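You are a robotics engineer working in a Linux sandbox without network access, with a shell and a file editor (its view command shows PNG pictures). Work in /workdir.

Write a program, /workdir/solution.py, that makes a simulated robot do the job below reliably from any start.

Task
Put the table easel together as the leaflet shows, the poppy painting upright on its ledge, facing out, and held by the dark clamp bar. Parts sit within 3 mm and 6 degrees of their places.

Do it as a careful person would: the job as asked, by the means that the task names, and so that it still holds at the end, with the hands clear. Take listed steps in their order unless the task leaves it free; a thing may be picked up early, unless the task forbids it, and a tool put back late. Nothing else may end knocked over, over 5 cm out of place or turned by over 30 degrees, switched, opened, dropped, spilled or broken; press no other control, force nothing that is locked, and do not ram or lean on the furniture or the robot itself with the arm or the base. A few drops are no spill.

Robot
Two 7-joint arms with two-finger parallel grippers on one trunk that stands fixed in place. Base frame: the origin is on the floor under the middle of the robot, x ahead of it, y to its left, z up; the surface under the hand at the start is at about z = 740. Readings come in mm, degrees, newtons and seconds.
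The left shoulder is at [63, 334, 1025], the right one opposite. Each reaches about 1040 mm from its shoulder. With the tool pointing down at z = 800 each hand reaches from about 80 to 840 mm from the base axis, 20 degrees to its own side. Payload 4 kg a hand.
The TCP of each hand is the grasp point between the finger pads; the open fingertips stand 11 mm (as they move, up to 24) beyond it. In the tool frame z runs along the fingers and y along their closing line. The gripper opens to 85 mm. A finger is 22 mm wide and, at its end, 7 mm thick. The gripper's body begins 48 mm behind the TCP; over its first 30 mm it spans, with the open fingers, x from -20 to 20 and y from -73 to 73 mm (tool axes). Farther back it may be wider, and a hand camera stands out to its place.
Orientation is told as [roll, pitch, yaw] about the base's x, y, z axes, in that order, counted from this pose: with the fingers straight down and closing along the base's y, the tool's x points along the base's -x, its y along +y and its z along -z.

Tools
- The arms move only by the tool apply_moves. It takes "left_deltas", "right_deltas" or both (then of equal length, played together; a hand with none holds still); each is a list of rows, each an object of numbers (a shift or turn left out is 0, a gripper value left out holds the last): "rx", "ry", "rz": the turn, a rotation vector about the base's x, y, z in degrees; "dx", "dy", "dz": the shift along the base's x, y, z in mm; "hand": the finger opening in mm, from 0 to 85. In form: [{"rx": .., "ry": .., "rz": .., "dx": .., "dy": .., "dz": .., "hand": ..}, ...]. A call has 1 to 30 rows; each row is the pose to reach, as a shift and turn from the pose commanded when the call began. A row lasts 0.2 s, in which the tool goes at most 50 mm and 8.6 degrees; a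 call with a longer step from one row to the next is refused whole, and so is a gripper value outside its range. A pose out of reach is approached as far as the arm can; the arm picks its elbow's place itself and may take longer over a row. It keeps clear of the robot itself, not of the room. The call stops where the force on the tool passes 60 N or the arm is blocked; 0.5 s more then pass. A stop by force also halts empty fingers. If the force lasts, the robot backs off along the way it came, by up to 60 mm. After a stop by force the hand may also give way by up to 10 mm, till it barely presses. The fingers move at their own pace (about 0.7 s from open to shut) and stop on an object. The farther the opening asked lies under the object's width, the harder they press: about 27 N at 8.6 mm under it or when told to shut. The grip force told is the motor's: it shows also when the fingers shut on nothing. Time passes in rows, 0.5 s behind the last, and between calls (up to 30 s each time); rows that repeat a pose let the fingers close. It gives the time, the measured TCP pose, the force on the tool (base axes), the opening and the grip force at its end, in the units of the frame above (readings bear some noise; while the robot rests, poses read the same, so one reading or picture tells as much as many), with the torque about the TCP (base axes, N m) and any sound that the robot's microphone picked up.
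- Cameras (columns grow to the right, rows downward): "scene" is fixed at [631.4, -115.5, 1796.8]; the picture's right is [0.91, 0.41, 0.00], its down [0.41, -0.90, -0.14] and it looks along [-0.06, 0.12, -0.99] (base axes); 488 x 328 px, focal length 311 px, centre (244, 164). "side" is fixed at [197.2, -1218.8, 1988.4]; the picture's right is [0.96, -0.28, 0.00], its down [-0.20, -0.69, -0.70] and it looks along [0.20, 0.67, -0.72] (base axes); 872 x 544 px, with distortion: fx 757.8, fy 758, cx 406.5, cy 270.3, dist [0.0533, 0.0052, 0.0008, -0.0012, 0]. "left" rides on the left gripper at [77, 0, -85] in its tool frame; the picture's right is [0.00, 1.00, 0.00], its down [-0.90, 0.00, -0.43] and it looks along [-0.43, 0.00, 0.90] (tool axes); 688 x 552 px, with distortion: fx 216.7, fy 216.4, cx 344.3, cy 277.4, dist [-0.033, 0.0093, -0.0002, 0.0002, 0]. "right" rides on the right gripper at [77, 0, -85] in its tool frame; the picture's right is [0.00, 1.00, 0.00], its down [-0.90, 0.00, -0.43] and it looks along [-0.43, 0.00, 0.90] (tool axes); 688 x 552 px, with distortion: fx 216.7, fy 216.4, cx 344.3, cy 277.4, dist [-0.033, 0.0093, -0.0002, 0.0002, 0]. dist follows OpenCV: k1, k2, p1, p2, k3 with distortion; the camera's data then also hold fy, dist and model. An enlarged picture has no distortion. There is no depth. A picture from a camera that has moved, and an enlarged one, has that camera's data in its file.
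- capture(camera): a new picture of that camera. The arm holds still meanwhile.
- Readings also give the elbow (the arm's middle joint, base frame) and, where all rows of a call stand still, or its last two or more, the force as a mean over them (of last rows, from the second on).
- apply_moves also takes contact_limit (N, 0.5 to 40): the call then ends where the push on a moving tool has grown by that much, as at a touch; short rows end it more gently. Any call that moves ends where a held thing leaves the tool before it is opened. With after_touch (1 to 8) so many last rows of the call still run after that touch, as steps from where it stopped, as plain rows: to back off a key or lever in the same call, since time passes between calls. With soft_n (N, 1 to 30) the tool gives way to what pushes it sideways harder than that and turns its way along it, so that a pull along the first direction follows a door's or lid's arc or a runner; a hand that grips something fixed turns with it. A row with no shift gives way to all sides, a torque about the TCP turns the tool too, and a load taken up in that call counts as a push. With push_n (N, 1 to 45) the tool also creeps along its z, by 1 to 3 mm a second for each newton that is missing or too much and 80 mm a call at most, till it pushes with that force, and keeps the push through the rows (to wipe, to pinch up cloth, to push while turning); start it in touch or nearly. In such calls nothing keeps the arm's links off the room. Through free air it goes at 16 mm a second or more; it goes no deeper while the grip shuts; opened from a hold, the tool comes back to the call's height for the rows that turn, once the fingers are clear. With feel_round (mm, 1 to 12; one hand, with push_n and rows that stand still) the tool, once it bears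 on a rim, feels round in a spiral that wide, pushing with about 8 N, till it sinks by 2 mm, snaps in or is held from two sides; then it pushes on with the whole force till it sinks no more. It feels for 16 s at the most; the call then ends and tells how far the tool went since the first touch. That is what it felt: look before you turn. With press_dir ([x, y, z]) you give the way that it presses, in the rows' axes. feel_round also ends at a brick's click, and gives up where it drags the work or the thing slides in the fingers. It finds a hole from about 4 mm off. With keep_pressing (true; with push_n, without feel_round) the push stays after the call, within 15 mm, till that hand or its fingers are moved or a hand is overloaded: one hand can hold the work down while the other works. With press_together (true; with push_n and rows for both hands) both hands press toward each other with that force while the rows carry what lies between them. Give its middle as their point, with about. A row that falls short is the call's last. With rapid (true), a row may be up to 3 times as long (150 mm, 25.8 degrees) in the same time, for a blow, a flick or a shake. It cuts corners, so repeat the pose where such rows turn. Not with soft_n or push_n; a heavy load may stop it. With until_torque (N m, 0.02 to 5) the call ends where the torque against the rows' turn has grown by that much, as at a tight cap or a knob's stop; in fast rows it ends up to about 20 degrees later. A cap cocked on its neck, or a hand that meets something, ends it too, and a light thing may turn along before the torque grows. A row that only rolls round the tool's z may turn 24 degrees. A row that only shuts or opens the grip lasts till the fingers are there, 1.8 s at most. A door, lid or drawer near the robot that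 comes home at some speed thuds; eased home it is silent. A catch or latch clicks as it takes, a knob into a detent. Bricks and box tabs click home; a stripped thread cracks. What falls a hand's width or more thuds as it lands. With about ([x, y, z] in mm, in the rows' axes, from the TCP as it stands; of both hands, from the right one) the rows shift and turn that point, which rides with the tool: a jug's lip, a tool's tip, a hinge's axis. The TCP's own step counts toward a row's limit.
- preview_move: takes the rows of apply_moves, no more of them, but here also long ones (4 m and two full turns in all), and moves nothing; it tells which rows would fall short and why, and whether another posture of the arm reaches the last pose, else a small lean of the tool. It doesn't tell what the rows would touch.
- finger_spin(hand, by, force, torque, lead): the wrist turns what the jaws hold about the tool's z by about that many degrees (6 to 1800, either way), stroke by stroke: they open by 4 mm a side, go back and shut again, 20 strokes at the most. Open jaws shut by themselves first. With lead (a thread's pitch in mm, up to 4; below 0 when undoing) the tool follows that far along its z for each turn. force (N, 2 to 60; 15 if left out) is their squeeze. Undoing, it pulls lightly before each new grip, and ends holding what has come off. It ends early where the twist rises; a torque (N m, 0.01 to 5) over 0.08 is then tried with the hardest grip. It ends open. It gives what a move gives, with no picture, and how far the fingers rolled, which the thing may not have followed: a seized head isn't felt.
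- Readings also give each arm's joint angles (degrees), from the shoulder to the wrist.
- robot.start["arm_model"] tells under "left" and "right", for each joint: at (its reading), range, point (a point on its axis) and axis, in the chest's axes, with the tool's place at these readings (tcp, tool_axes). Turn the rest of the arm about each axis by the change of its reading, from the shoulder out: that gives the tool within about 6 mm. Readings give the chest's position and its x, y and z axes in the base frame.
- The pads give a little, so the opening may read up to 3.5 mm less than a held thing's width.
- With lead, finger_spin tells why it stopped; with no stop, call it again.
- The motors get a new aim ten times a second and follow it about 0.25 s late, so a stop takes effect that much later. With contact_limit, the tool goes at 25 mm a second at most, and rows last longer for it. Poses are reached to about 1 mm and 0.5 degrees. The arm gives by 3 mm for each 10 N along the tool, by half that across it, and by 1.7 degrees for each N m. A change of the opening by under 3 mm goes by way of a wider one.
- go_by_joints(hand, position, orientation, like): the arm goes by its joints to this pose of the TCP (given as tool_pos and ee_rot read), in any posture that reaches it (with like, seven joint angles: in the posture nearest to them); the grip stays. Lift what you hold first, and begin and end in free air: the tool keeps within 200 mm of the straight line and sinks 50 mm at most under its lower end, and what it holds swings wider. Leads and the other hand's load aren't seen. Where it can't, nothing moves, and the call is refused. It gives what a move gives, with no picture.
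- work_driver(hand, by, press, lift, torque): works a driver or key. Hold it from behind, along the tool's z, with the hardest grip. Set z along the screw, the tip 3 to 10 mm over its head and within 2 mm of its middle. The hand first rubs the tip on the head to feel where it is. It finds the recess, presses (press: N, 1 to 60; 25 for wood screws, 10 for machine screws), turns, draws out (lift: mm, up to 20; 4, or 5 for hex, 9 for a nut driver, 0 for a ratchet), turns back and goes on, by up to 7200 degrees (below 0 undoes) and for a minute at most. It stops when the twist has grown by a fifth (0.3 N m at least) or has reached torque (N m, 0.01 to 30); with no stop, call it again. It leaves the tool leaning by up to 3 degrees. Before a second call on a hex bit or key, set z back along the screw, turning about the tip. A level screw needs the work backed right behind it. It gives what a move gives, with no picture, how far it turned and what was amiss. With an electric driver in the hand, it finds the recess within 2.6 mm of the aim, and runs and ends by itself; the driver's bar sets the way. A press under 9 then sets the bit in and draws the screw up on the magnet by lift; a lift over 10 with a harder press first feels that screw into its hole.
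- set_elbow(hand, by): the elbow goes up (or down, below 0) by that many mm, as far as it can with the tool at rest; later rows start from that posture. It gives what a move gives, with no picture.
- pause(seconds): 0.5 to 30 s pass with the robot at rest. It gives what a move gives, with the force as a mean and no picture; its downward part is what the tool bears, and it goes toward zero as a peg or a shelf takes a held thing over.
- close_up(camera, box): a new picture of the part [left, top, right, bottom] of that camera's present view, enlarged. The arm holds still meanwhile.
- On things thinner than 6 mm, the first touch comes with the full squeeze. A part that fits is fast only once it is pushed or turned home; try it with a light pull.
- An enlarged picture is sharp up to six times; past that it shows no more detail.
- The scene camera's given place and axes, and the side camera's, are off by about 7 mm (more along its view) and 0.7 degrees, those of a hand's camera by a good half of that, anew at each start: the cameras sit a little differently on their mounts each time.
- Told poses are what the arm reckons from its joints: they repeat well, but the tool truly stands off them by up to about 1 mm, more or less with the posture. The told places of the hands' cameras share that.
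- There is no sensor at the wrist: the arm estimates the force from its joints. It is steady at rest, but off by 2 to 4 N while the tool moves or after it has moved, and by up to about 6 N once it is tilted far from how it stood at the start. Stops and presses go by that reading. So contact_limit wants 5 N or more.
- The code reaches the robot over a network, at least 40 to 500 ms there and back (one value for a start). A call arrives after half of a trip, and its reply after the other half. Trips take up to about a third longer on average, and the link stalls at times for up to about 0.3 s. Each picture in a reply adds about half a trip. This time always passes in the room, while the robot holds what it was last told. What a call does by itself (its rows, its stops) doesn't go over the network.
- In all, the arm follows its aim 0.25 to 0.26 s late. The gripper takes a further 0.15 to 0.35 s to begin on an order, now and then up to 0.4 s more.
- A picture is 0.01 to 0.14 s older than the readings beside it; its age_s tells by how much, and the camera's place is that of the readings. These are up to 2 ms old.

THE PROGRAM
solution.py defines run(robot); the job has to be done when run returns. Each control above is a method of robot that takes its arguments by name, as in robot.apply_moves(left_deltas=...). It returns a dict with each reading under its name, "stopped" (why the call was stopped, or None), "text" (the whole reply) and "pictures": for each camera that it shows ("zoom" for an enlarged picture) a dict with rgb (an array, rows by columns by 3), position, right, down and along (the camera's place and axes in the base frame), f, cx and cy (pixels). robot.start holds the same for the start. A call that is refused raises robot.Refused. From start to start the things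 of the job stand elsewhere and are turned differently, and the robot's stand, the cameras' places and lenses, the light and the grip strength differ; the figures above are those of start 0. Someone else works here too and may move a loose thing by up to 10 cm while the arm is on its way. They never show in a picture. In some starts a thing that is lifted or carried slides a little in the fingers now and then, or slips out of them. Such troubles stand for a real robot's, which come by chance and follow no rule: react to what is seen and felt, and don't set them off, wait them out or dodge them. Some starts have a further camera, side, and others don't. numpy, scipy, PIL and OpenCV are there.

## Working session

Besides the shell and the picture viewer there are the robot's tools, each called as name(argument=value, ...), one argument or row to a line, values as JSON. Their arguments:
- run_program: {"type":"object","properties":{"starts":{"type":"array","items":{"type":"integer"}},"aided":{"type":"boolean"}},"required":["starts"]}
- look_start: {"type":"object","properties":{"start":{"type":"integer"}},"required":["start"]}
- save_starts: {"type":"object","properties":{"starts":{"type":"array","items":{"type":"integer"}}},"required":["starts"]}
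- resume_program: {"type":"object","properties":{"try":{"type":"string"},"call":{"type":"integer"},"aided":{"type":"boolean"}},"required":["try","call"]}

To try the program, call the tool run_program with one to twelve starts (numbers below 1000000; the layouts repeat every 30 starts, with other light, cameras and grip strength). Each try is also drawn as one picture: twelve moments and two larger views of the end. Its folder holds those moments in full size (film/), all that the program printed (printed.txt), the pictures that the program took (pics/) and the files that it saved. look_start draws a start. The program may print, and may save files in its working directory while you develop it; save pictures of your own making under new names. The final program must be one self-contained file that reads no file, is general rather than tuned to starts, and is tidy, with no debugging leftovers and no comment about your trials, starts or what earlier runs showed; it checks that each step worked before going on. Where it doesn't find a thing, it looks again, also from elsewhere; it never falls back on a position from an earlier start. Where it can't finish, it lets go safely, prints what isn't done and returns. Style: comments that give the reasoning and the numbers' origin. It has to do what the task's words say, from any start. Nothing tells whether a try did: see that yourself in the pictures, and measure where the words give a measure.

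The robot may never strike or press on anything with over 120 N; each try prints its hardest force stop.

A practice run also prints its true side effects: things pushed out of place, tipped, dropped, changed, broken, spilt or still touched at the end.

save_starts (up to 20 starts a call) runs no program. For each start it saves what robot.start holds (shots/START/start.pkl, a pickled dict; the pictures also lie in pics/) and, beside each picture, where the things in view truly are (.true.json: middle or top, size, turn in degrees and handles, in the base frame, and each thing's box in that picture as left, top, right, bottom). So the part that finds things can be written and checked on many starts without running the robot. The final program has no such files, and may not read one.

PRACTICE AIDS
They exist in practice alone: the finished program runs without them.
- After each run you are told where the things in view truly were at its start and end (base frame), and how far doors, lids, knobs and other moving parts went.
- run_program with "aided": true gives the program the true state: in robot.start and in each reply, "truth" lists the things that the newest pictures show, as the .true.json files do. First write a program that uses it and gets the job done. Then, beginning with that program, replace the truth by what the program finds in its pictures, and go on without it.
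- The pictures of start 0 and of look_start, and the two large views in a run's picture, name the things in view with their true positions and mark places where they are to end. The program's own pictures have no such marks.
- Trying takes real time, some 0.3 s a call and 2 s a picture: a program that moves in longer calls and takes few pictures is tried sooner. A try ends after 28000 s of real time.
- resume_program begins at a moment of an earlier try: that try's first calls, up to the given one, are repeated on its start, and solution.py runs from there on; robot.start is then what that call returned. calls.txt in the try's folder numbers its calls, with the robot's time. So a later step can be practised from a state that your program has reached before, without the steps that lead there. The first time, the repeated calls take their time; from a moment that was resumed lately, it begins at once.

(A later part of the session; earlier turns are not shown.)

View /workdir/v/ends_062.png

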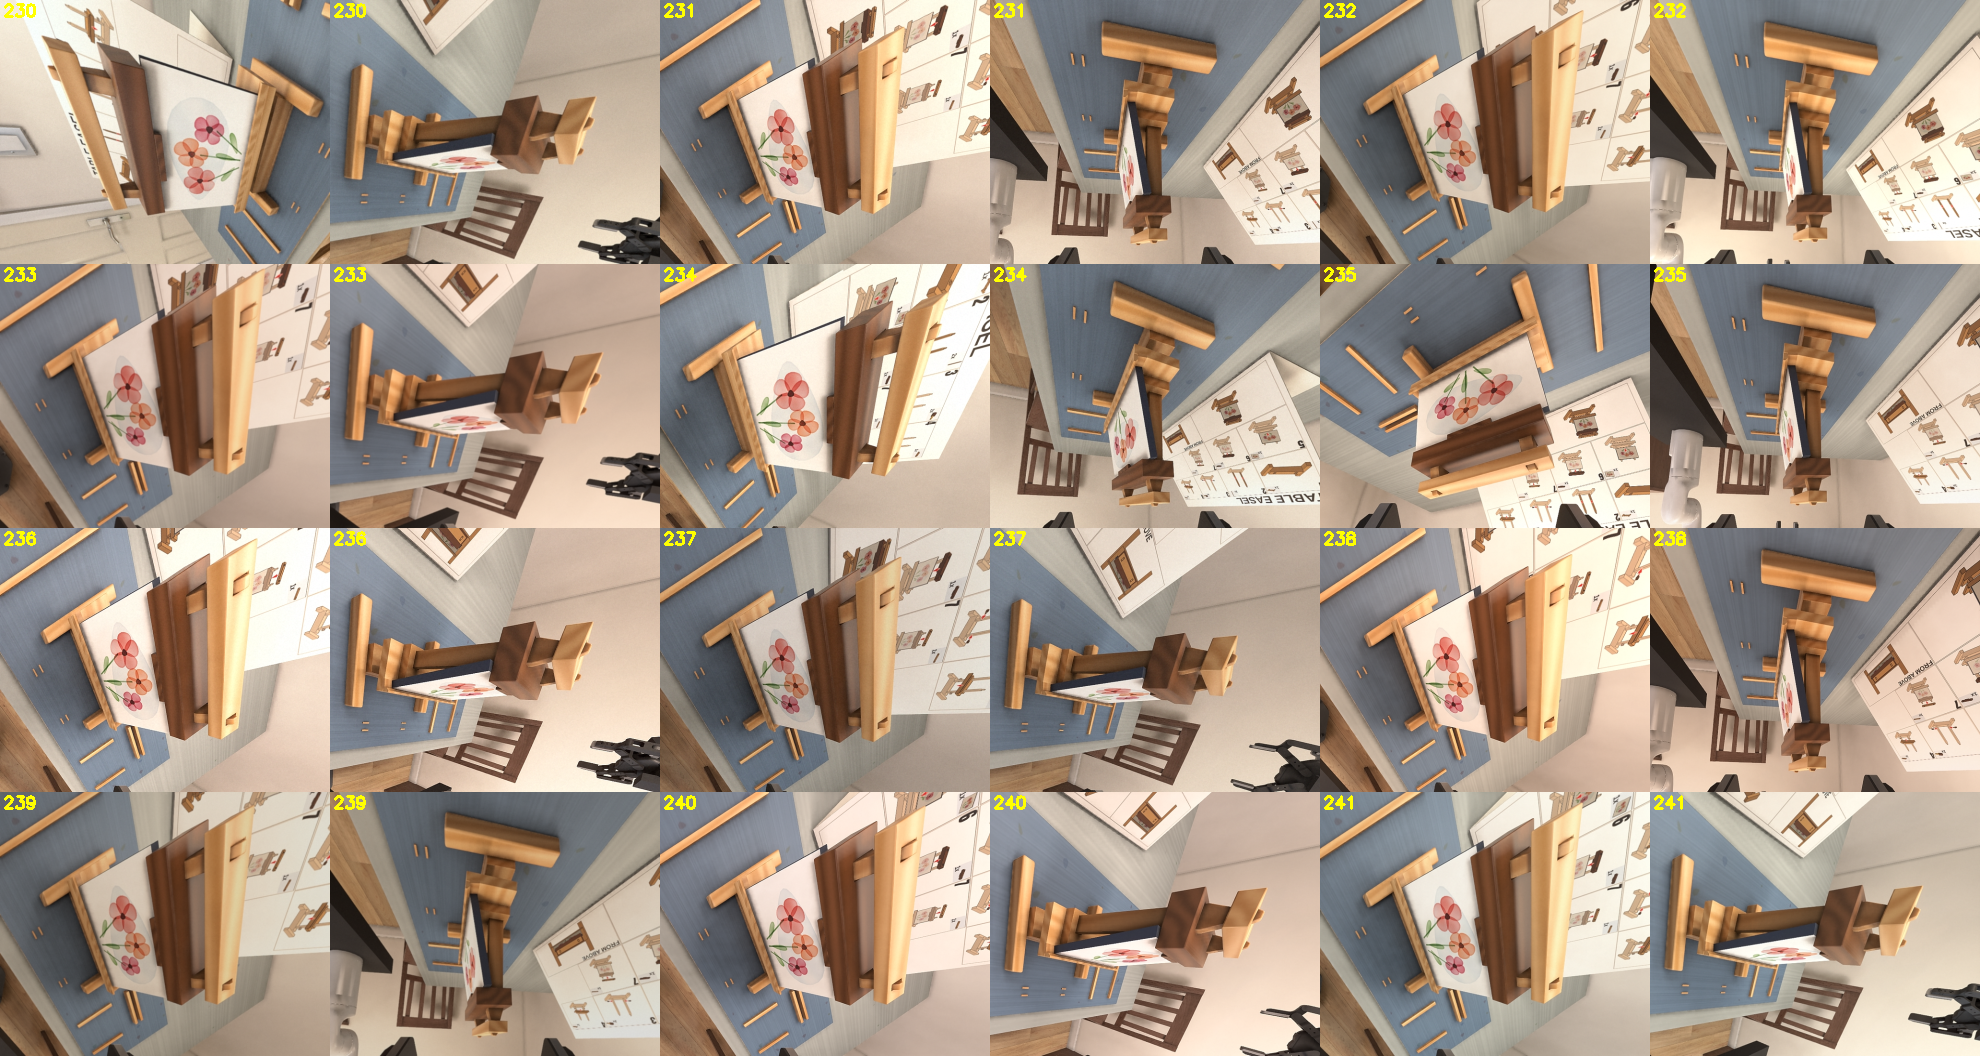

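View /workdir/runs/062_start237/film.png

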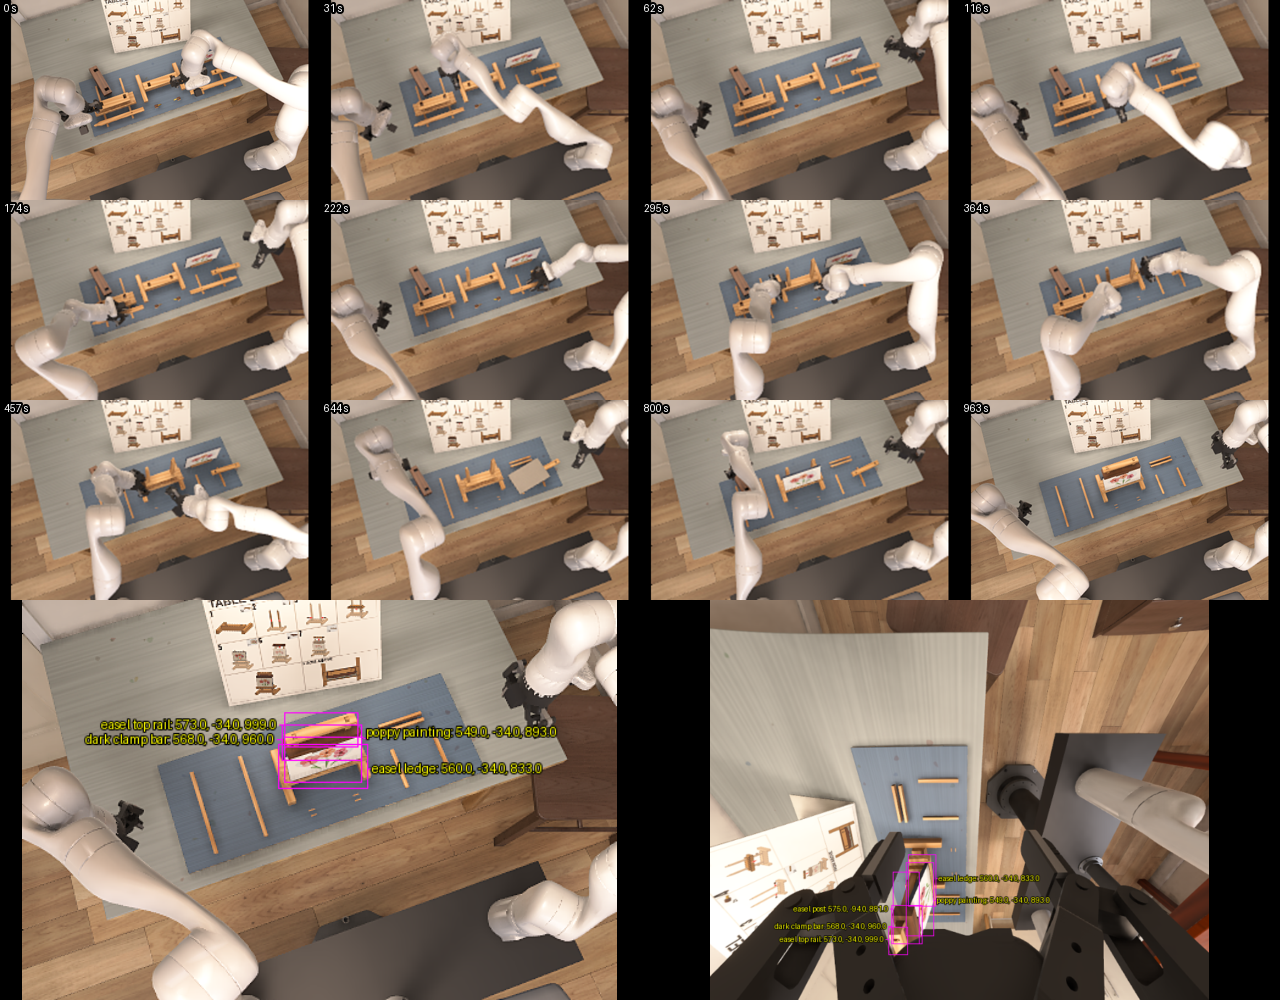

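run_program(
  starts=[242,243,244,245,246,247,248,249,250,251,252,253],
)

```text
start 242: the program ran to its end; ended at 626 s after 351 calls; force stops 0; side effects: none; picture: runs/063_start242/film.png
truly, at the start (base frame, mm): easel post middle [320.0, 269.0, 763.0], turned 87.0 degrees; easel peg middle [315.0, 66.0, 755.0], turned -164.0 degrees; easel post middle [320.0, -239.0, 763.0], turned 92.0 degrees; easel peg middle [315.0, -36.0, 755.0], turned -164.0 degrees; easel ledge middle [392.0, 270.0, 770.0], turned -90.0 degrees; poppy painting middle [465.0, -225.0, 808.0], turned -90.0 degrees; dark clamp bar middle [536.0, 323.0, 763.0], turned 136.0 degrees; easel top rail middle [380.0, -235.0, 763.0], turned -90.0 degrees; easel base middle [425.0, 15.0, 767.0], turned -90.0 degrees; table easel drawing board middle [420.0, 15.0, 751.0], turned -90.0 degrees
truly, at the end (base frame, mm): easel post middle [423.0, 74.0, 881.0], turned 90.0 degrees; easel peg middle [425.0, 83.0, 813.0], turned 167.0 degrees; easel post middle [423.0, -46.0, 881.0], turned 90.0 degrees; easel peg middle [425.0, -54.0, 813.0], turned 13.0 degrees; easel ledge middle [408.0, 14.0, 834.0], turned -90.0 degrees; poppy painting middle [398.0, 14.0, 893.0], turned -90.0 degrees; dark clamp bar middle [416.0, 14.0, 960.0], turned -90.0 degrees; easel top rail middle [422.0, 14.0, 999.0], turned 90.0 degrees
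The easel is together and has been checked.

start 243: the program ran to its end; ended at 687 s after 361 calls; force stops 0; side effects: none; picture: runs/063_start243/film.png
truly, at the start (base frame, mm): easel post middle [370.0, 169.0, 763.0], turned 91.0 degrees; easel peg middle [365.0, -34.0, 755.0], turned -164.0 degrees; easel post middle [370.0, -339.0, 763.0], turned 89.0 degrees; easel peg middle [365.0, -136.0, 755.0], turned -164.0 degrees; easel ledge middle [442.0, 170.0, 770.0], turned -90.0 degrees; poppy painting middle [515.0, -325.0, 808.0], turned -90.0 degrees; dark clamp bar middle [532.0, 170.0, 763.0], turned -90.0 degrees; easel top rail middle [464.0, -299.0, 755.0], turned 76.0 degrees; easel base middle [475.0, -85.0, 767.0], turned -90.0 degrees; table easel drawing board middle [470.0, -85.0, 751.0], turned -90.0 degrees; table easel leaflet middle [749.0, -150.0, 873.0], turned -92.0 degrees
truly, at the end (base frame, mm): easel post middle [473.0, -24.0, 881.0], turned 90.0 degrees; easel peg middle [475.0, -16.0, 813.0], turned 167.0 degrees; easel post middle [473.0, -145.0, 881.0], turned 90.0 degrees; easel peg middle [474.0, -153.0, 813.0], turned 12.0 degrees; easel ledge middle [458.0, -85.0, 834.0], turned -90.0 degrees; poppy painting middle [447.0, -85.0, 893.0], turned -90.0 degrees; dark clamp bar middle [466.0, -84.0, 960.0], turned -90.0 degrees; easel top rail middle [472.0, -85.0, 999.0], turned -91.0 degrees
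The clamp bar: it no longer lies where it was seen.
The easel is together and has been checked.

start 244: the program ran to its end; ended at 731 s after 357 calls; force stops 0; side effects: none; picture: runs/063_start244/film.png
truly, at the start (base frame, mm): easel post middle [470.0, 219.0, 763.0], turned 88.0 degrees; easel peg middle [465.0, 16.0, 755.0], turned -164.0 degrees; easel post middle [470.0, -289.0, 763.0], turned 92.0 degrees; easel peg middle [465.0, -86.0, 755.0], turned -164.0 degrees; easel ledge middle [542.0, 220.0, 770.0], turned -90.0 degrees; poppy painting middle [615.0, -275.0, 808.0], turned -90.0 degrees; dark clamp bar middle [711.0, 278.0, 760.0], turned -24.0 degrees; easel top rail middle [416.0, -258.0, 754.0], turned 97.0 degrees; easel base middle [575.0, -35.0, 767.0], turned -90.0 degrees; table easel drawing board middle [570.0, -35.0, 751.0], turned -90.0 degrees
truly, at the end (base frame, mm): easel post middle [574.0, 24.0, 881.0], turned 90.0 degrees; easel peg middle [576.0, 33.0, 813.0], turned 166.0 degrees; easel post middle [574.0, -96.0, 881.0], turned 90.0 degrees; easel peg middle [575.0, -105.0, 813.0], turned 15.0 degrees; easel ledge middle [559.0, -36.0, 833.0], turned -90.0 degrees; poppy painting middle [549.0, -35.0, 893.0], turned -90.0 degrees; dark clamp bar middle [567.0, -36.0, 960.0], turned -90.0 degrees; easel top rail middle [573.0, -36.0, 999.0], turned -90.0 degrees
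The easel is together and has been checked.

start 245: the program ran to its end; ended at 787 s after 392 calls; force stops 0; side effects: none; picture: runs/063_start245/film.png
truly, at the start (base frame, mm): easel post middle [420.0, 219.0, 763.0], turned 91.0 degrees; easel peg middle [415.0, 16.0, 755.0], turned -164.0 degrees; easel post middle [420.0, -289.0, 763.0], turned 89.0 degrees; easel peg middle [415.0, -86.0, 755.0], turned -164.0 degrees; easel ledge middle [492.0, 220.0, 770.0], turned -90.0 degrees; poppy painting middle [565.0, -275.0, 808.0], turned -90.0 degrees; dark clamp bar middle [614.0, 216.0, 763.0], turned -66.0 degrees; easel top rail middle [363.0, -316.0, 752.0], turned 91.0 degrees; easel base middle [525.0, -35.0, 767.0], turned -90.0 degrees; table easel drawing board middle [520.0, -35.0, 751.0], turned -90.0 degrees
truly, at the end (base frame, mm): easel post middle [523.0, 23.0, 881.0], turned 90.0 degrees; easel peg middle [524.0, 32.0, 813.0], turned 167.0 degrees; easel post middle [523.0, -97.0, 881.0], turned 90.0 degrees; easel peg middle [524.0, -106.0, 813.0], turned 14.0 degrees; easel ledge middle [508.0, -37.0, 834.0], turned -90.0 degrees; poppy painting middle [498.0, -37.0, 893.0], turned -90.0 degrees; dark clamp bar middle [516.0, -37.0, 960.0], turned -90.0 degrees; easel top rail middle [522.0, -38.0, 999.0], turned 90.0 degrees
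The right post: it slipped out of the fingers.
The painting: it slipped out of the fingers.
The easel is together and has been checked.

start 246: the program ran to its end; ended at 670 s after 354 calls; force stops 0; side effects: none; picture: runs/063_start246/film.png
truly, at the start (base frame, mm): easel post middle [320.0, 169.0, 763.0], turned 85.0 degrees; easel peg middle [315.0, -34.0, 755.0], turned -164.0 degrees; easel post middle [320.0, -339.0, 763.0], turned 94.0 degrees; easel peg middle [315.0, -136.0, 755.0], turned -164.0 degrees; easel ledge middle [392.0, 170.0, 770.0], turned -90.0 degrees; poppy painting middle [465.0, -325.0, 808.0], turned -90.0 degrees; dark clamp bar middle [507.0, 227.0, 763.0], turned 108.0 degrees; easel top rail middle [529.0, -374.0, 755.0], turned -65.0 degrees; easel base middle [425.0, -85.0, 767.0], turned -90.0 degrees; table easel drawing board middle [420.0, -85.0, 751.0], turned -90.0 degrees; table easel leaflet middle [706.0, -46.0, 873.0], turned -84.0 degrees
truly, at the end (base frame, mm): easel post middle [424.0, -24.0, 881.0], turned 90.0 degrees; easel peg middle [425.0, -15.0, 813.0], turned 167.0 degrees; easel post middle [424.0, -144.0, 881.0], turned 90.0 degrees; easel peg middle [425.0, -152.0, 813.0], turned 13.0 degrees; easel ledge middle [409.0, -84.0, 834.0], turned -90.0 degrees; poppy painting middle [398.0, -83.0, 893.0], turned -90.0 degrees; dark clamp bar middle [416.0, -84.0, 960.0], turned -90.0 degrees; easel top rail middle [422.0, -84.0, 999.0], turned 90.0 degrees
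The easel is together and has been checked.

start 247: the program ran to its end; ended at 600 s after 348 calls; force stops 0; side effects: none; picture: runs/063_start247/film.png
truly, at the start (base frame, mm): easel post middle [420.0, 369.0, 763.0], turned 87.0 degrees; easel peg middle [415.0, 166.0, 755.0], turned -164.0 degrees; easel post middle [420.0, -139.0, 763.0], turned 92.0 degrees; easel peg middle [415.0, 64.0, 755.0], turned -164.0 degrees; easel ledge middle [492.0, 370.0, 770.0], turned -90.0 degrees; poppy painting middle [565.0, -125.0, 808.0], turned -90.0 degrees; dark clamp bar middle [630.0, 394.0, 760.0], turned 65.0 degrees; easel top rail middle [507.0, -139.0, 760.0], turned -105.0 degrees; easel base middle [525.0, 115.0, 767.0], turned -90.0 degrees; table easel drawing board middle [520.0, 115.0, 751.0], turned -90.0 degrees
truly, at the end (base frame, mm): easel post middle [525.0, 174.0, 881.0], turned 89.0 degrees; easel peg middle [526.0, 183.0, 813.0], turned 167.0 degrees; easel post middle [523.0, 54.0, 881.0], turned 89.0 degrees; easel peg middle [525.0, 46.0, 813.0], turned 13.0 degrees; easel ledge middle [509.0, 114.0, 834.0], turned -91.0 degrees; poppy painting middle [498.0, 115.0, 893.0], turned -90.0 degrees; dark clamp bar middle [517.0, 114.0, 960.0], turned -91.0 degrees; easel top rail middle [522.0, 114.0, 999.0], turned -90.0 degrees; easel base middle [525.0, 114.0, 767.0], turned -91.0 degrees
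The easel is together and has been checked.

start 248: the program ran to its end; ended at 616 s after 351 calls; force stops 0; side effects: none; picture: runs/063_start248/film.png
truly, at the start (base frame, mm): easel post middle [470.0, 319.0, 763.0], turned 92.0 degrees; easel peg middle [465.0, 116.0, 755.0], turned -164.0 degrees; easel post middle [470.0, -189.0, 763.0], turned 88.0 degrees; easel peg middle [465.0, 14.0, 755.0], turned -164.0 degrees; easel ledge middle [526.0, 371.0, 769.0], turned -90.0 degrees; poppy painting middle [615.0, -175.0, 808.0], turned -90.0 degrees; dark clamp bar middle [664.0, 395.0, 763.0], turned 80.0 degrees; easel top rail middle [517.0, -267.0, 761.0], turned -97.0 degrees; easel base middle [575.0, 65.0, 767.0], turned -90.0 degrees; table easel drawing board middle [570.0, 65.0, 751.0], turned -90.0 degrees
truly, at the end (base frame, mm): easel post middle [575.0, 126.0, 881.0], turned 90.0 degrees; easel peg middle [576.0, 134.0, 813.0], turned 167.0 degrees; easel post middle [575.0, 5.0, 881.0], turned 90.0 degrees; easel peg middle [576.0, -3.0, 813.0], turned 13.0 degrees; easel ledge middle [560.0, 65.0, 834.0], turned -90.0 degrees; poppy painting middle [549.0, 65.0, 893.0], turned -90.0 degrees; dark clamp bar middle [568.0, 65.0, 960.0], turned -90.0 degrees; easel top rail middle [573.0, 65.0, 999.0], turned -90.0 degrees
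The easel is together and has been checked.

start 249: the program ran to its end; ended at 628 s after 366 calls; force stops 0; side effects: none; picture: runs/063_start249/film.png
truly, at the start (base frame, mm): easel post middle [420.0, 369.0, 763.0], turned 84.0 degrees; easel peg middle [415.0, 166.0, 755.0], turned -164.0 degrees; easel post middle [420.0, -139.0, 763.0], turned 95.0 degrees; easel peg middle [415.0, 64.0, 755.0], turned -164.0 degrees; easel ledge middle [492.0, 370.0, 770.0], turned -90.0 degrees; poppy painting middle [565.0, -125.0, 808.0], turned -90.0 degrees; dark clamp bar middle [657.0, 386.0, 759.0], turned 167.0 degrees; easel top rail middle [348.0, -92.0, 747.0], turned 92.0 degrees; easel base middle [525.0, 115.0, 767.0], turned -90.0 degrees; table easel drawing board middle [520.0, 115.0, 751.0], turned -90.0 degrees
truly, at the end (base frame, mm): easel post middle [525.0, 175.0, 881.0], turned 90.0 degrees; easel peg middle [526.0, 184.0, 813.0], turned 164.0 degrees; easel post middle [524.0, 55.0, 881.0], turned 90.0 degrees; easel peg middle [525.0, 47.0, 813.0], turned 11.0 degrees; easel ledge middle [509.0, 116.0, 834.0], turned -90.0 degrees; poppy painting middle [498.0, 116.0, 893.0], turned -90.0 degrees; dark clamp bar middle [517.0, 116.0, 960.0], turned -90.0 degrees; easel top rail middle [523.0, 116.0, 999.0], turned -91.0 degrees; easel base middle [526.0, 115.0, 767.0], turned -90.0 degrees
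The ledge: it slipped out of the fingers.
The easel is together and has been checked.

start 250: the program ran to its end; ended at 685 s after 352 calls; force stops 0; side effects: none; picture: runs/063_start250/film.png
truly, at the start (base frame, mm): easel post middle [370.0, 219.0, 763.0], turned 85.0 degrees; easel peg middle [365.0, 16.0, 755.0], turned -164.0 degrees; easel post middle [370.0, -289.0, 763.0], turned 94.0 degrees; easel peg middle [365.0, -86.0, 755.0], turned -164.0 degrees; easel ledge middle [446.0, 319.0, 767.0], turned 87.0 degrees; poppy painting middle [515.0, -275.0, 808.0], turned -90.0 degrees; dark clamp bar middle [625.0, 239.0, 759.0], turned -174.0 degrees; easel top rail middle [430.0, -285.0, 763.0], turned -90.0 degrees; easel base middle [475.0, -35.0, 767.0], turned -90.0 degrees; table easel drawing board middle [470.0, -35.0, 751.0], turned -90.0 degrees; table easel leaflet middle [755.0, -58.0, 873.0], turned -91.0 degrees
truly, at the end (base frame, mm): easel post middle [474.0, 24.0, 881.0], turned 90.0 degrees; easel peg middle [475.0, 33.0, 813.0], turned 167.0 degrees; easel post middle [473.0, -96.0, 881.0], turned 90.0 degrees; easel peg middle [474.0, -105.0, 813.0], turned 13.0 degrees; easel ledge middle [458.0, -36.0, 834.0], turned -90.0 degrees; poppy painting middle [447.0, -35.0, 893.0], turned -90.0 degrees; dark clamp bar middle [466.0, -36.0, 960.0], turned -90.0 degrees; easel top rail middle [472.0, -36.0, 999.0], turned -91.0 degrees
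The easel is together and has been checked.

start 251: the program ran to its end; ended at 777 s after 357 calls; force stops 0; side effects: none; picture: runs/063_start251/film.png
truly, at the start (base frame, mm): easel post middle [320.0, 219.0, 763.0], turned 86.0 degrees; easel peg middle [315.0, 16.0, 755.0], turned -164.0 degrees; easel post middle [320.0, -289.0, 763.0], turned 94.0 degrees; easel peg middle [315.0, -86.0, 755.0], turned -164.0 degrees; easel ledge middle [392.0, 220.0, 770.0], turned -90.0 degrees; poppy painting middle [465.0, -275.0, 808.0], turned -90.0 degrees; dark clamp bar middle [556.0, 232.0, 759.0], turned 6.0 degrees; easel top rail middle [376.0, -348.0, 763.0], turned 98.0 degrees; easel base middle [425.0, -35.0, 767.0], turned -90.0 degrees; table easel drawing board middle [420.0, -35.0, 751.0], turned -90.0 degrees; table easel leaflet middle [693.0, -97.0, 873.0], turned -87.0 degrees
truly, at the end (base frame, mm): easel post middle [424.0, 25.0, 881.0], turned 90.0 degrees; easel peg middle [425.0, 33.0, 813.0], turned 167.0 degrees; easel post middle [424.0, -96.0, 881.0], turned 90.0 degrees; easel peg middle [425.0, -104.0, 813.0], turned 14.0 degrees; easel ledge middle [409.0, -36.0, 834.0], turned -90.0 degrees; poppy painting middle [398.0, -36.0, 893.0], turned -90.0 degrees; dark clamp bar middle [417.0, -36.0, 960.0], turned -90.0 degrees; easel top rail middle [422.0, -36.0, 999.0], turned -90.0 degrees
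The easel is together and has been checked.

start 252: the program ran to its end; ended at 664 s after 374 calls; force stops 0; side effects: none; picture: runs/063_start252/film.png
truly, at the start (base frame, mm): easel post middle [470.0, 319.0, 763.0], turned 87.0 degrees; easel peg middle [465.0, 116.0, 755.0], turned -164.0 degrees; easel post middle [470.0, -189.0, 763.0], turned 92.0 degrees; easel peg middle [465.0, 14.0, 755.0], turned -164.0 degrees; easel ledge middle [542.0, 320.0, 770.0], turned -90.0 degrees; poppy painting middle [615.0, -175.0, 808.0], turned -90.0 degrees; dark clamp bar middle [685.0, 354.0, 763.0], turned 95.0 degrees; easel top rail middle [537.0, -274.0, 761.0], turned 86.0 degrees; easel base middle [575.0, 65.0, 767.0], turned -90.0 degrees; table easel drawing board middle [570.0, 65.0, 751.0], turned -90.0 degrees
truly, at the end (base frame, mm): easel post middle [574.0, 125.0, 881.0], turned 90.0 degrees; easel peg middle [575.0, 134.0, 813.0], turned 166.0 degrees; easel post middle [574.0, 5.0, 881.0], turned 90.0 degrees; easel peg middle [576.0, -3.0, 813.0], turned 13.0 degrees; easel ledge middle [559.0, 65.0, 834.0], turned -90.0 degrees; poppy painting middle [549.0, 65.0, 893.0], turned -90.0 degrees; dark clamp bar middle [567.0, 66.0, 960.0], turned -90.0 degrees; easel top rail middle [573.0, 65.0, 999.0], turned 90.0 degrees
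The right post: it slipped out of the fingers.
The easel is together and has been checked.

start 253: the program ran to its end; ended at 743 s after 354 calls; force stops 0; side effects: none; picture: runs/063_start253/film.png
truly, at the start (base frame, mm): easel post middle [420.0, 219.0, 763.0], turned 86.0 degrees; easel peg middle [415.0, 16.0, 755.0], turned -164.0 degrees; easel post middle [420.0, -289.0, 763.0], turned 94.0 degrees; easel peg middle [415.0, -86.0, 755.0], turned -164.0 degrees; easel ledge middle [492.0, 220.0, 770.0], turned -90.0 degrees; poppy painting middle [565.0, -275.0, 808.0], turned -90.0 degrees; dark clamp bar middle [677.0, 240.0, 759.0], turned -2.0 degrees; easel top rail middle [480.0, -285.0, 763.0], turned -90.0 degrees; easel base middle [525.0, -35.0, 767.0], turned -90.0 degrees; table easel drawing board middle [520.0, -35.0, 751.0], turned -90.0 degrees; table easel leaflet middle [832.0, -106.0, 873.0], turned -84.0 degrees
truly, at the end (base frame, mm): easel post middle [524.0, 27.0, 881.0], turned 90.0 degrees; easel peg middle [525.0, 36.0, 813.0], turned 166.0 degrees; easel post middle [523.0, -93.0, 881.0], turned 90.0 degrees; easel peg middle [524.0, -102.0, 813.0], turned 13.0 degrees; easel ledge middle [509.0, -33.0, 833.0], turned -90.0 degrees; poppy painting middle [498.0, -32.0, 893.0], turned -90.0 degrees; dark clamp bar middle [516.0, -33.0, 960.0], turned -90.0 degrees; easel top rail middle [522.0, -33.0, 999.0], turned 89.0 degrees
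The easel is together and has been checked.
```

```bash
cd /workdir && sed -n 700,1120p solution.py
```

```text
    def shape(self):
        return hand_shape(int(np.clip(round(self.opening), 0, 85)))

    @property
    def joints(self):
        return self.reading("joint angles")[None]

    @property
    def pads(self):
        """The tool's pose, moved to where the fingertips bear on a part."""
        return self.at @ shift(z=fingertip(self.opening) - 5)

    def has_lost_load(self):
        return self.load is not None and self.opening < self.width - 4  # the pads give by up to 3.5 mm

    def note(self, reply):
        self.readings.update(reply)
        if self.load:
            self.load.pose = self.at @ self.hold

    def movers(self):
        return [(self.shape, np.eye(4))] + ([(self.load.shape, self.hold)] if self.load else [])

    def rows(self, poses, opening=None):
        rows, before = [], np.zeros(3)
        for T in poses:
            row = gap(self.aim, T)
            # Past half a turn the rotation vector has to go on growing, not flip.
            row[3:] = before = min(row[3:], row[3:] - 360 * unit(row[3:]), key=lambda r: np.linalg.norm(r - before))
            rows.append(dict(zip(("dx", "dy", "dz", "rx", "ry", "rz"), row.tolist())))
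            if opening is not None:
                rows[-1]["hand"] = float(opening)
        return {f"{self.name}_deltas": rows}

    def reaches(self, path):
        """Asks the robot, which also knows where its trunk and its other arm are."""
        turns = [B for A, B in zip(path, path[1:]) if sum(apart(A, B)) > 0.1] + path[-1:]
        return "fall short" not in self.robot.preview_move(**self.rows(turns[:30]))["text"]

    def play(self, poses, opening=None, **options):
        """Runs through the poses, one a row if that isn't too long. Gives why it was stopped, or None."""
        poses = through([self.aim] + poses, 48, 8.3)  # a row may be 50 mm and 8.6 degrees long, a call 30 rows
        for first in range(0, len(poses), 30):
            batch = poses[first:first + 30]
            reply = self.robot.apply_moves(**self.rows(batch, opening), **options)
            self.note(reply)
            self.aim = self.at if reply["stopped"] else batch[-1]
            if self.has_lost_load():
                raise Setback("it slipped out of the fingers")
            if reply["stopped"]:
                return reply["stopped"]
        return None

    def move(self, path, opening=None, pace=1.0):
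        """Through free air along the path, easing off and in so that the arm is at rest afterwards."""
        dense = [self.aim] + through([self.aim] + path, 4.6 * pace, 0.8 * pace)  # tenths of a row
        last, marks = len(dense) - 1, [0]
        while marks[-1] < last:
            marks.append(marks[-1] + max(1, min(10, marks[-1] + 3, (last - marks[-1] + 1) // 2)))
        stopped = self.play([dense[i] for i in marks[1:] + [last]], opening)
        dist, angle = apart(self.at, path[-1])
        # 12 N is twice what the force reading may be off by.
        if stopped or dist > 8 or angle > 3 or np.linalg.norm(self.reading("contact_force")) > 12 and dist > 1.5:
            self.play([self.at] * 2)  # so as not to bear on whatever is in the way
            self.aim = self.at
            raise Setback(f"the {self.name} arm fell short")
        if dist > 1.5 or angle > 1:  # poses are reached better than this: a sudden stop has put the aim off
            self.aim = self.at
            self.play(path[-1:] * 2)

    def feel(self, goal, newtons, step=5.0):
        """Goes slowly until the push has grown by so much. Gives why it was stopped, or None."""
        return self.play(between(self.aim, goal, step, 1.0) + [goal], contact_limit=newtons)

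    def feel_to(self, goal):
        """Gives whether it got there. The force reading alone may stop it, so it sets off up to three times."""
        for _ in range(3):
            if not self.feel(goal, 10):
                break
        return apart(self.at, goal)[0] < 2.5  # held up by 10 N, the arm would be 3 mm short

    def press(self, direction, newtons):
        """Pushes with up to that force, then eases off. Against a stop the arm yields 0.6 mm a newton."""
        if not self.feel(shift(*(0.7 * newtons * direction)) @ self.aim, max(5, newtons), 2.0):
            self.play([shift(*(gap(self.aim, self.at)[:3] @ direction * direction)) @ self.aim])

    def grip(self, opening):
        self.play([self.aim] * 3, opening)

    def change_posture(self, goal, angles):
        orientation = Rotation.from_matrix((goal @ DOWN)[:3, :3]).as_euler("xyz", degrees=True)
        try:
            self.note(self.robot.go_by_joints(hand=self.name, position=goal[:3, 3].tolist(),
                                              orientation=orientation.tolist(), like=angles.tolist()))
        except self.robot.Refused:
            return False
        self.aim = self.at
        return True

    def picture(self, points):
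        """An enlarged picture that frames the points, six times at most: past that it shows no more."""
        local = apply(inv(self.at @ self.mount), points)
        flat = np.clip(local[:, :2] / np.maximum(local[:, 2:], 1), -1.7, 1.7)
        k1, k2 = self.lens.get("dist", (0, 0))[:2]
        r2 = (flat ** 2).sum(1, keepdims=True)
        size = np.array(self.lens["rgb"].shape[1::-1])
        pixels = flat * (1 + k1 * r2 + k2 * r2 ** 2) * self.lens["f"] + (self.lens["cx"], self.lens["cy"])
        low, high = np.clip(pixels.min(0), 0, size), np.clip(pixels.max(0), 0, size)
        half = size / 2 * np.clip(((high - low) / size).max(), 1 / 6, 0.9)
        middle = np.clip((low + high) / 2, half, size - half)
        frame = np.r_[middle - half, middle + half].round().astype(int).tolist()
        return self.robot.close_up(camera=self.name, box=frame)["pictures"]["zoom"]


def viewpoint(eye, azimuth, elevation, roll):
    """The tool pose that has the camera at eye and points down from that azimuth and elevation.

    With no roll the camera is on the hand's underside, or on the azimuth's side of an upright hand.
    """
    return shift(*eye) @ turn(z=azimuth - 180) @ turn(y=elevation - 90) @ DOWN @ turn(z=roll) @ shift(*-MOUNT[:3, 3])


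# ---------------------------------------------------------------------------
# The bench: what lies where, and how a hand gets about without touching it
# ---------------------------------------------------------------------------


class Part:
    def __init__(self, name, shape):
        self.name, self.shape = name, shape
        self.pose = None  # None while it isn't known
        self.place = None  # its pose on the base, once it has been seen home in the easel
        self.origin = None  # the pose from which it was last picked up
        self.hoist = 0.0  # how far one edge had been raised by then, if it was scooped up
        self.asides = 0  # how often it has been set down for another grasp: each time it goes farther

    @property
    def fitted(self):
        return self.place is not None


def swing(A, B, long_way=False):
    """Poses from A to B: the tool's axis tilts the short way while the tool spins about it."""
    tilt = onto(A[:3, 2], B[:3, 2])
    spin = rotvec((turn(*tilt) @ A)[:3, :3].T @ B[:3, :3])[2]
    spin -= 360 * np.sign(spin) * long_way
    n = int(1 + max(abs(spin), np.linalg.norm(tilt)) / 25)
    return [moved(A, np.r_[B[:3, 3] - A[:3, 3], tilt] * t) @ turn(z=spin * t) for t in np.arange(n + 1) / n]


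def room(movers, T, obstacles, far=30.0):
    """How far things that ride with a tool at T (each a shape and its pose in the tool frame) are from obstacles."""
    return min(clearance(shape, T @ hold, *thing, far) for shape, hold in movers for thing in obstacles)


def levelled(T, z):
    """Upright at that height, with the same yaw."""
    return shift(*T[:2, 3], z) @ turn(z=np.degrees(np.arctan2(-T[0, 1], T[1, 1])))


def facing_robot(T):
    """For a shape that is alike from both sides: with its x away from the robot."""
    return T @ turn(z=180 * (T[0, 0] < 0))


class Bench:
    def __init__(self, robot):
        self.robot = robot
        readings = dict(robot.start)
        self.hands = [Hand(robot, readings, "right"), Hand(robot, readings, "left")]
        self.board, self.base = Part("drawing board", BOARD), Part("base", BASE)
        self.posts = [Part("post", POST), Part("post", POST)]
        self.pegs = [Part("peg", PEG), Part("peg", PEG)]
        self.ledge, self.painting = Part("ledge", LEDGE), Part("painting", PAINTING)
        self.clamp, self.rail = Part("clamp bar", CLAMP), Part("top rail", RAIL)
        # Large parts come first: once they are known, their edges can't be taken for a smaller one's.
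        self.parts = [self.board, self.base, self.ledge, *self.posts, self.painting, self.clamp, self.rail, *self.pegs]
        self.board.pose = shift(500, 0, 740)  # until it is seen: on the table, mid-way in the arms' reach
        self.steps = leaflet_steps(self)
        self.focus = None  # where a part was last lost
        self.leaflet_back = 0.0  # how much of the leaflet's room is known to be free

    def lose(self, part):
        self.focus, part.pose = apply(part.pose, part.shape.middle), None
        self.settle()

    def settle(self):
        """The base stands level on the board, and what is fitted goes with it."""
        if self.base.pose is not None:
            self.base.pose = levelled(facing_robot(self.base.pose), self.board.pose[2, 3])
        for part in self.parts:
            if part.fitted:
                part.pose = None if self.base.pose is None else self.base.pose @ part.place

    def over_board(self, points):
        return (np.abs(apply(inv(self.board.pose), points)[..., :2]) < BOARD.corners[:, :2].max(0)).all(-1)

    def floor(self, points):
        """The height of the board, or beside it of the table, under those points."""
        return self.board.pose[2, 3] - np.where(self.over_board(points), 0, 8)

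    def other(self, hand):
        return self.hands[hand is self.hands[0]]

    def things(self, without=()):
        """Shape and pose of all known parts, held ones too."""
        return [(part.shape, part.pose) for part in self.parts if part.pose is not None and part not in without]

    def obstacles(self, hand, without=()):
        other = self.other(hand)
        return self.things([hand.load, *without]) + [(other.shape, other.at), (TABLE, self.board.pose),
                                                     (LEAFLET, self.board.pose @ shift(x=self.leaflet_back))]

    def route(self, hand, movers, start, goal, obstacles, long_way):
        """The lowest way from start to goal that leaves 25 mm of room, or as much as its ends have."""
        lowest = min(start[2, 3], goal[2, 3])
        if self.focus is not None and any(part.pose is None for part in self.parts):
            lowest = max(lowest, self.board.pose[2, 3] + 300)  # over whatever got lost, wherever it is
        leaving, arriving = (min(25, room(movers, T, obstacles) - 2) for T in (start, goal))
        if arriving < -2:
            return None
        highest = max(lowest, self.board.pose[2, 3] + 460)  # the easel's 262 mm, and a load hanging over it
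        for level in np.arange(lowest, highest + 1, 35):
            across = swing(hand.chain.raised(start, level), hand.chain.raised(goal, level), long_way)
            legs = ((across, 25), ([start, across[0]], min(8, leaving)), ([across[-1], goal], min(8, arriving)))
            if all(room(movers, T, obstacles) >= wanted for leg, wanted in legs for T in through(leg, 20, 6)):
                return [start] + across + [goal]
        return None

    def go_by_rows(self, hand, paths, opening, limit):
        """Goes to the beginning of the easiest path with a strain under the limit. Gives its number, or None."""
        joints, options = hand.joints, []
        for (k, path), long_way in itertools.product(enumerate(paths), (False, True)):
            way = swing(hand.at, path[0], long_way)
            strain = hand.chain.follow(joints, way + path)[0]
            if strain < limit:
                options.append((strain + 0.4 * len(way) + 0.3 * k, k, long_way))
        for _, k, long_way in sorted(options)[:8]:
            way = self.route(hand, hand.movers(), hand.at, paths[k][0], self.obstacles(hand), long_way)
            if way and hand.chain.follow(joints, way + paths[k])[0] < 1.5 * limit and hand.reaches(way + paths[k]):
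                hand.trail = []
                hand.move(way[1:], opening, 0.6 if hand.load else 1.0)
                hand.trail = way
                return k
        return None

    def travel(self, hand, paths, opening=None):
        """Goes to the beginning of one of the paths (best first) that the arm can follow. Gives its number, or None.

        If none suits the arm's present posture, it takes up another where it parks, far from everything.
        """
        k = self.go_by_rows(hand, paths, opening, EASY)
        if k is not None:
            return k
        options = []
        for k, path in enumerate(paths[:12]):
            start = min(self.parking(hand), key=lambda T: apart(T, path[0])[1])
            options += [(strain + 0.3 * k, start, posture)
                        for posture, strain in zip(*hand.chain.postures(swing(start, path[0]) + path))
                        if strain < 1.5 * EASY]
        for _, start, posture in sorted(options, key=lambda option: option[0])[:3]:
            self.park(hand)
            if hand.change_posture(start, posture):
                k = self.go_by_rows(hand, paths, opening, 2 * EASY)
                if k is not None:
                    return k
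        return self.go_by_rows(hand, paths, opening, 2 * EASY) if hand.load else None

    def parking(self, hand):
        """Upright poses in front of the hand's own shoulder, well above the finished easel."""
        spot = hand.chain.points[1] * (1, 1, 0) + (380, 70 * hand.side, self.board.pose[2, 3] + 340)
        return [shift(*spot) @ turn(z=-yaw * hand.side) @ DOWN for yaw in (135, 90, 180, 45, 225, 0, 270, 315)]

    def park(self, hand):
        spots = self.parking(hand)
        while apart(hand.at, spots[0])[0] > 20 and self.go_by_rows(hand, [[T] for T in spots], None, np.inf) is None:
            back, hand.trail = hand.trail[::-1], []
            if not back or min(room(hand.movers(), T, self.obstacles(hand)) for T in through(back, 20, 6)) < 3:
                raise Setback(f"the {hand.name} arm finds no way back")
            hand.move(back, pace=0.6)
        if hand.opening < 80 and not hand.load:
            hand.grip(85)
        if wound_up(hand.joints)[0]:
            for posture in hand.chain.postures(spots[:1])[0][:3]:
                if hand.change_posture(spots[0], posture):
                    break

    def face(self, hand, target, directions, distance, rolls=(180, 90, -90, 0), spread=10):
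        """Brings the camera to that distance from the target, in one of the directions (azimuth, elevation).

        It then sees spread degrees around the target at least.
        """
        obstacles, other = self.obstacles(hand), self.other(hand)
        # The lens is wide: the hand may stand more upright than the line of sight, most so when side-on.
        steeper = {180: 20 - spread, 90: 48 - spread, -90: 48 - spread, 0: 10}
        goals = []
        for (azimuth, elevation), roll in itertools.product(directions, rolls):
            eye = apply(shift(*target) @ turn(z=azimuth) @ turn(y=-elevation), (distance, 0, 0))
            T = viewpoint(eye, azimuth, min(90, elevation + steeper[roll]), roll)
            if room(hand.movers(), T, obstacles) > 25 and clearance(hand.shape, T, other.shape, other.at, 70) > 60:
                goals.append([T])
        return self.travel(hand, goals) is not None

    def view(self, hand, points, margin=0.0):
        """An enlarged picture of the points and of margin mm around them."""
        points = (np.reshape(points, (-1, 1, 3)) + margin * np.vstack([np.eye(3), -np.eye(3)])).reshape(-1, 3)
        return View(hand.picture(points), hand, [(each.shape, each.at) for each in self.hands])


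# ---------------------------------------------------------------------------
# Finding things
# ---------------------------------------------------------------------------

LEVEL = [0.1, 0.1]  # doubt in roll and pitch for what stands on the table
LARGE_SQUARE, SMALL_SQUARE = 240, 130  # mm from a searched square's middle to its sides

# The sides on which a part may rest, the usual one first.
ON_SIDE, ON_END = [turn(y=90), turn(y=-90)], [turn(x=-90), turn(x=90)]
STANCES = {BASE: [np.eye(4)], POST: [ON_END[0], ON_SIDE[0]], PEG: [np.eye(4), ON_END[0]],
           LEDGE: [np.eye(4), *ON_SIDE, turn(x=180), *ON_END], CLAMP: [np.eye(4), *ON_SIDE, turn(x=180), *ON_END],
           RAIL: [np.eye(4), ON_SIDE[0], ON_END[0]],
           PAINTING: [np.eye(4), ON_SIDE[0], turn(y=65), turn(x=20) @ ON_SIDE[0], turn(y=30), ON_END[0]]}


def doubt(T, shift_mm, tilt, yaw):
    """Deviations in a part's own axes, from those about the level and the upright axes."""
    return np.r_[[shift_mm] * 3, np.where(np.abs(T[2, :3]) > 0.7, yaw, tilt)]


class Survey(Bench):
    def spot_base(self, views, area):
        """Roughly, with the cameras as told. Gives whether the base is in the views."""
        sightings = [fit([view], [Guess(BASE, T, [15, 15, 8, *LEVEL, 5], BASE.middle)], [], 8)[0]
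                     for view in views for T in likely_poses([view], BASE, np.eye(4), area, [], 4)]
        best = best_of(seen for seen in sightings if seen.support > SEEN and seen.samples > 150)
        if best:
            self.base.pose = facing_robot(best.pose)
        return best is not None

    def find_base(self, views):
        """In the views at hand, else from other places high above the table."""
        area = apply(shift(z=self.board.pose[2, 3]), box(200, 800, -300, 300, 0, 0))  # where both hands reach
        if self.spot_base(views, area):
            return
        for x, hand in itertools.product((450, 600), self.hands):
            self.park(self.other(hand))
            self.face(hand, np.array([x, 0, area[0, 2]]), [(90 * hand.side, 75)], 450)
            if self.spot_base([self.view(hand, area)], area):
                return
        raise Impasse("the easel's base isn't to be seen")

    def calibrate(self, hand, earlier):
        """Views of the base with the hand turned and leaning in different ways tell how its camera sits.

        Gives those views, or none if they don't agree, as when the base was moved meanwhile.
        """
        self.park(self.other(hand))
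        views, outer = [], 90 * hand.side
        # From 270 mm the hand stays clear of the board, and a mm still spans more than a pixel.
        for azimuth, elevation, roll in ((outer, 40, 0), (180, 50, 180), (-outer, 50, 180), (0, 85, 0)):
            middle = apply(self.base.pose, BASE.middle)
            sights = [(azimuth, min(90, elevation + more)) for more in (0, 15, 30)]
            if self.face(hand, middle, sights[:2], 270, [roll]) or self.face(hand, middle, sights[2:], 270, [roll]):
                views.append(self.view(hand, apply(self.base.pose, BASE.corners), 50))
        # Each view is first brought onto the base by itself: in the joint fit it might catch the wrong edges.
        rough = Guess(BASE, self.base.pose, [10, 10, 10, 1, 1, 3], BASE.middle)
        for view, seen in [(view, locate([view], rough, [])) for view in views]:
            view.jitter = gap(view.camera, rough.pose @ inv(seen.pose) @ view.camera)
            view.place()
        guesses, hands = [rough._replace(doubt=[10, 10, 10, *LEVEL, 3])], self.hands[:1 + bool(earlier)]
        self.base.pose = fit(earlier + views, guesses, [], 4, hands)[0].pose
        guesses = [Guess(BASE, self.base.pose, [0.1] * 6, BASE.middle)]
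        supports = [fit([view], guesses, [], 1)[0].support for view in earlier + views]
        return views if len(views) > 2 and min(supports) > SEEN else []

    def look_down(self, spot, half, sights):
        """Two views from above of the square that reaches half mm around a spot of the board, and its corners."""
        hand = self.hands[int(spot[1] > 0)]
        hand = self.other(hand) if hand.load else hand
        self.park(self.other(hand))
        middle = self.board.pose @ shift(*spot)
        views = []
        for azimuth, elevation in sights:
            self.face(hand, middle[:3, 3], [(azimuth, elevation), (azimuth, elevation + 8)], 400, [90, -90])
            views.append(self.view(hand, apply(middle, box(-half, half, -0.8 * half, 0.8 * half, 0, 0))))
        return views, apply(middle, box(-half, half, -half, half, 0, 0))

    def align_board(self, views):
        guess = Guess(BOARD, self.board.pose, [15, 15, 0.01, 0.01, 0.01, 3], BOARD.middle)
        seen = fit(views, [guess], self.things([self.board]), 16)[0]
        if seen.support > SEEN:
            self.board.pose = seen.pose

    def review(self, views, parts):
        """Brings the loose parts in the views up to date. Gives whether one isn't borne out, and so is missing."""
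        for part in parts:
            if not part.fitted and all(hand.load is not part for hand in self.hands):
                guess = Guess(part.shape, part.pose, doubt(part.pose, 1, 1, 2), part.shape.middle)
                seen = locate(views, guess, self.things([part]))
                if seen.samples > 100:
                    part.pose = seen.pose if seen.support > SEEN else None
        self.settle()
        return any(part.pose is None for part in parts)

    def sunk(self, shape, T):
        """How deep a part at T would reach into the board or the table.

        The table may end 30 mm before the board, so the front half of a slanting part may hang lower there.
        """
        x = apply(inv(self.board.pose) @ T, shape.cloud)[:, 0]
        points = apply(T, shape.cloud[x > min(BOARD.corners[:, 0].min() - 30, x.mean())])
        return (self.floor(points) - points[:, 2]).max()

    def at_rest(self, shape, T):
        """Mends what views from above tell poorly: a part doesn't sink in, and one that is all but level is level."""
        middle = shift(*apply(T, shape.middle))
        level = middle @ turn(*onto(T[:3, :3] @ upper_axis(T), Z)) @ inv(middle) @ T
        if np.abs(apply(level, shape.corners) - apply(T, shape.corners))[:, 2].max() < 3:  # on a batten it is 4 mm
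            T = level
        return shift(z=max(0, self.sunk(shape, T))) @ T
```

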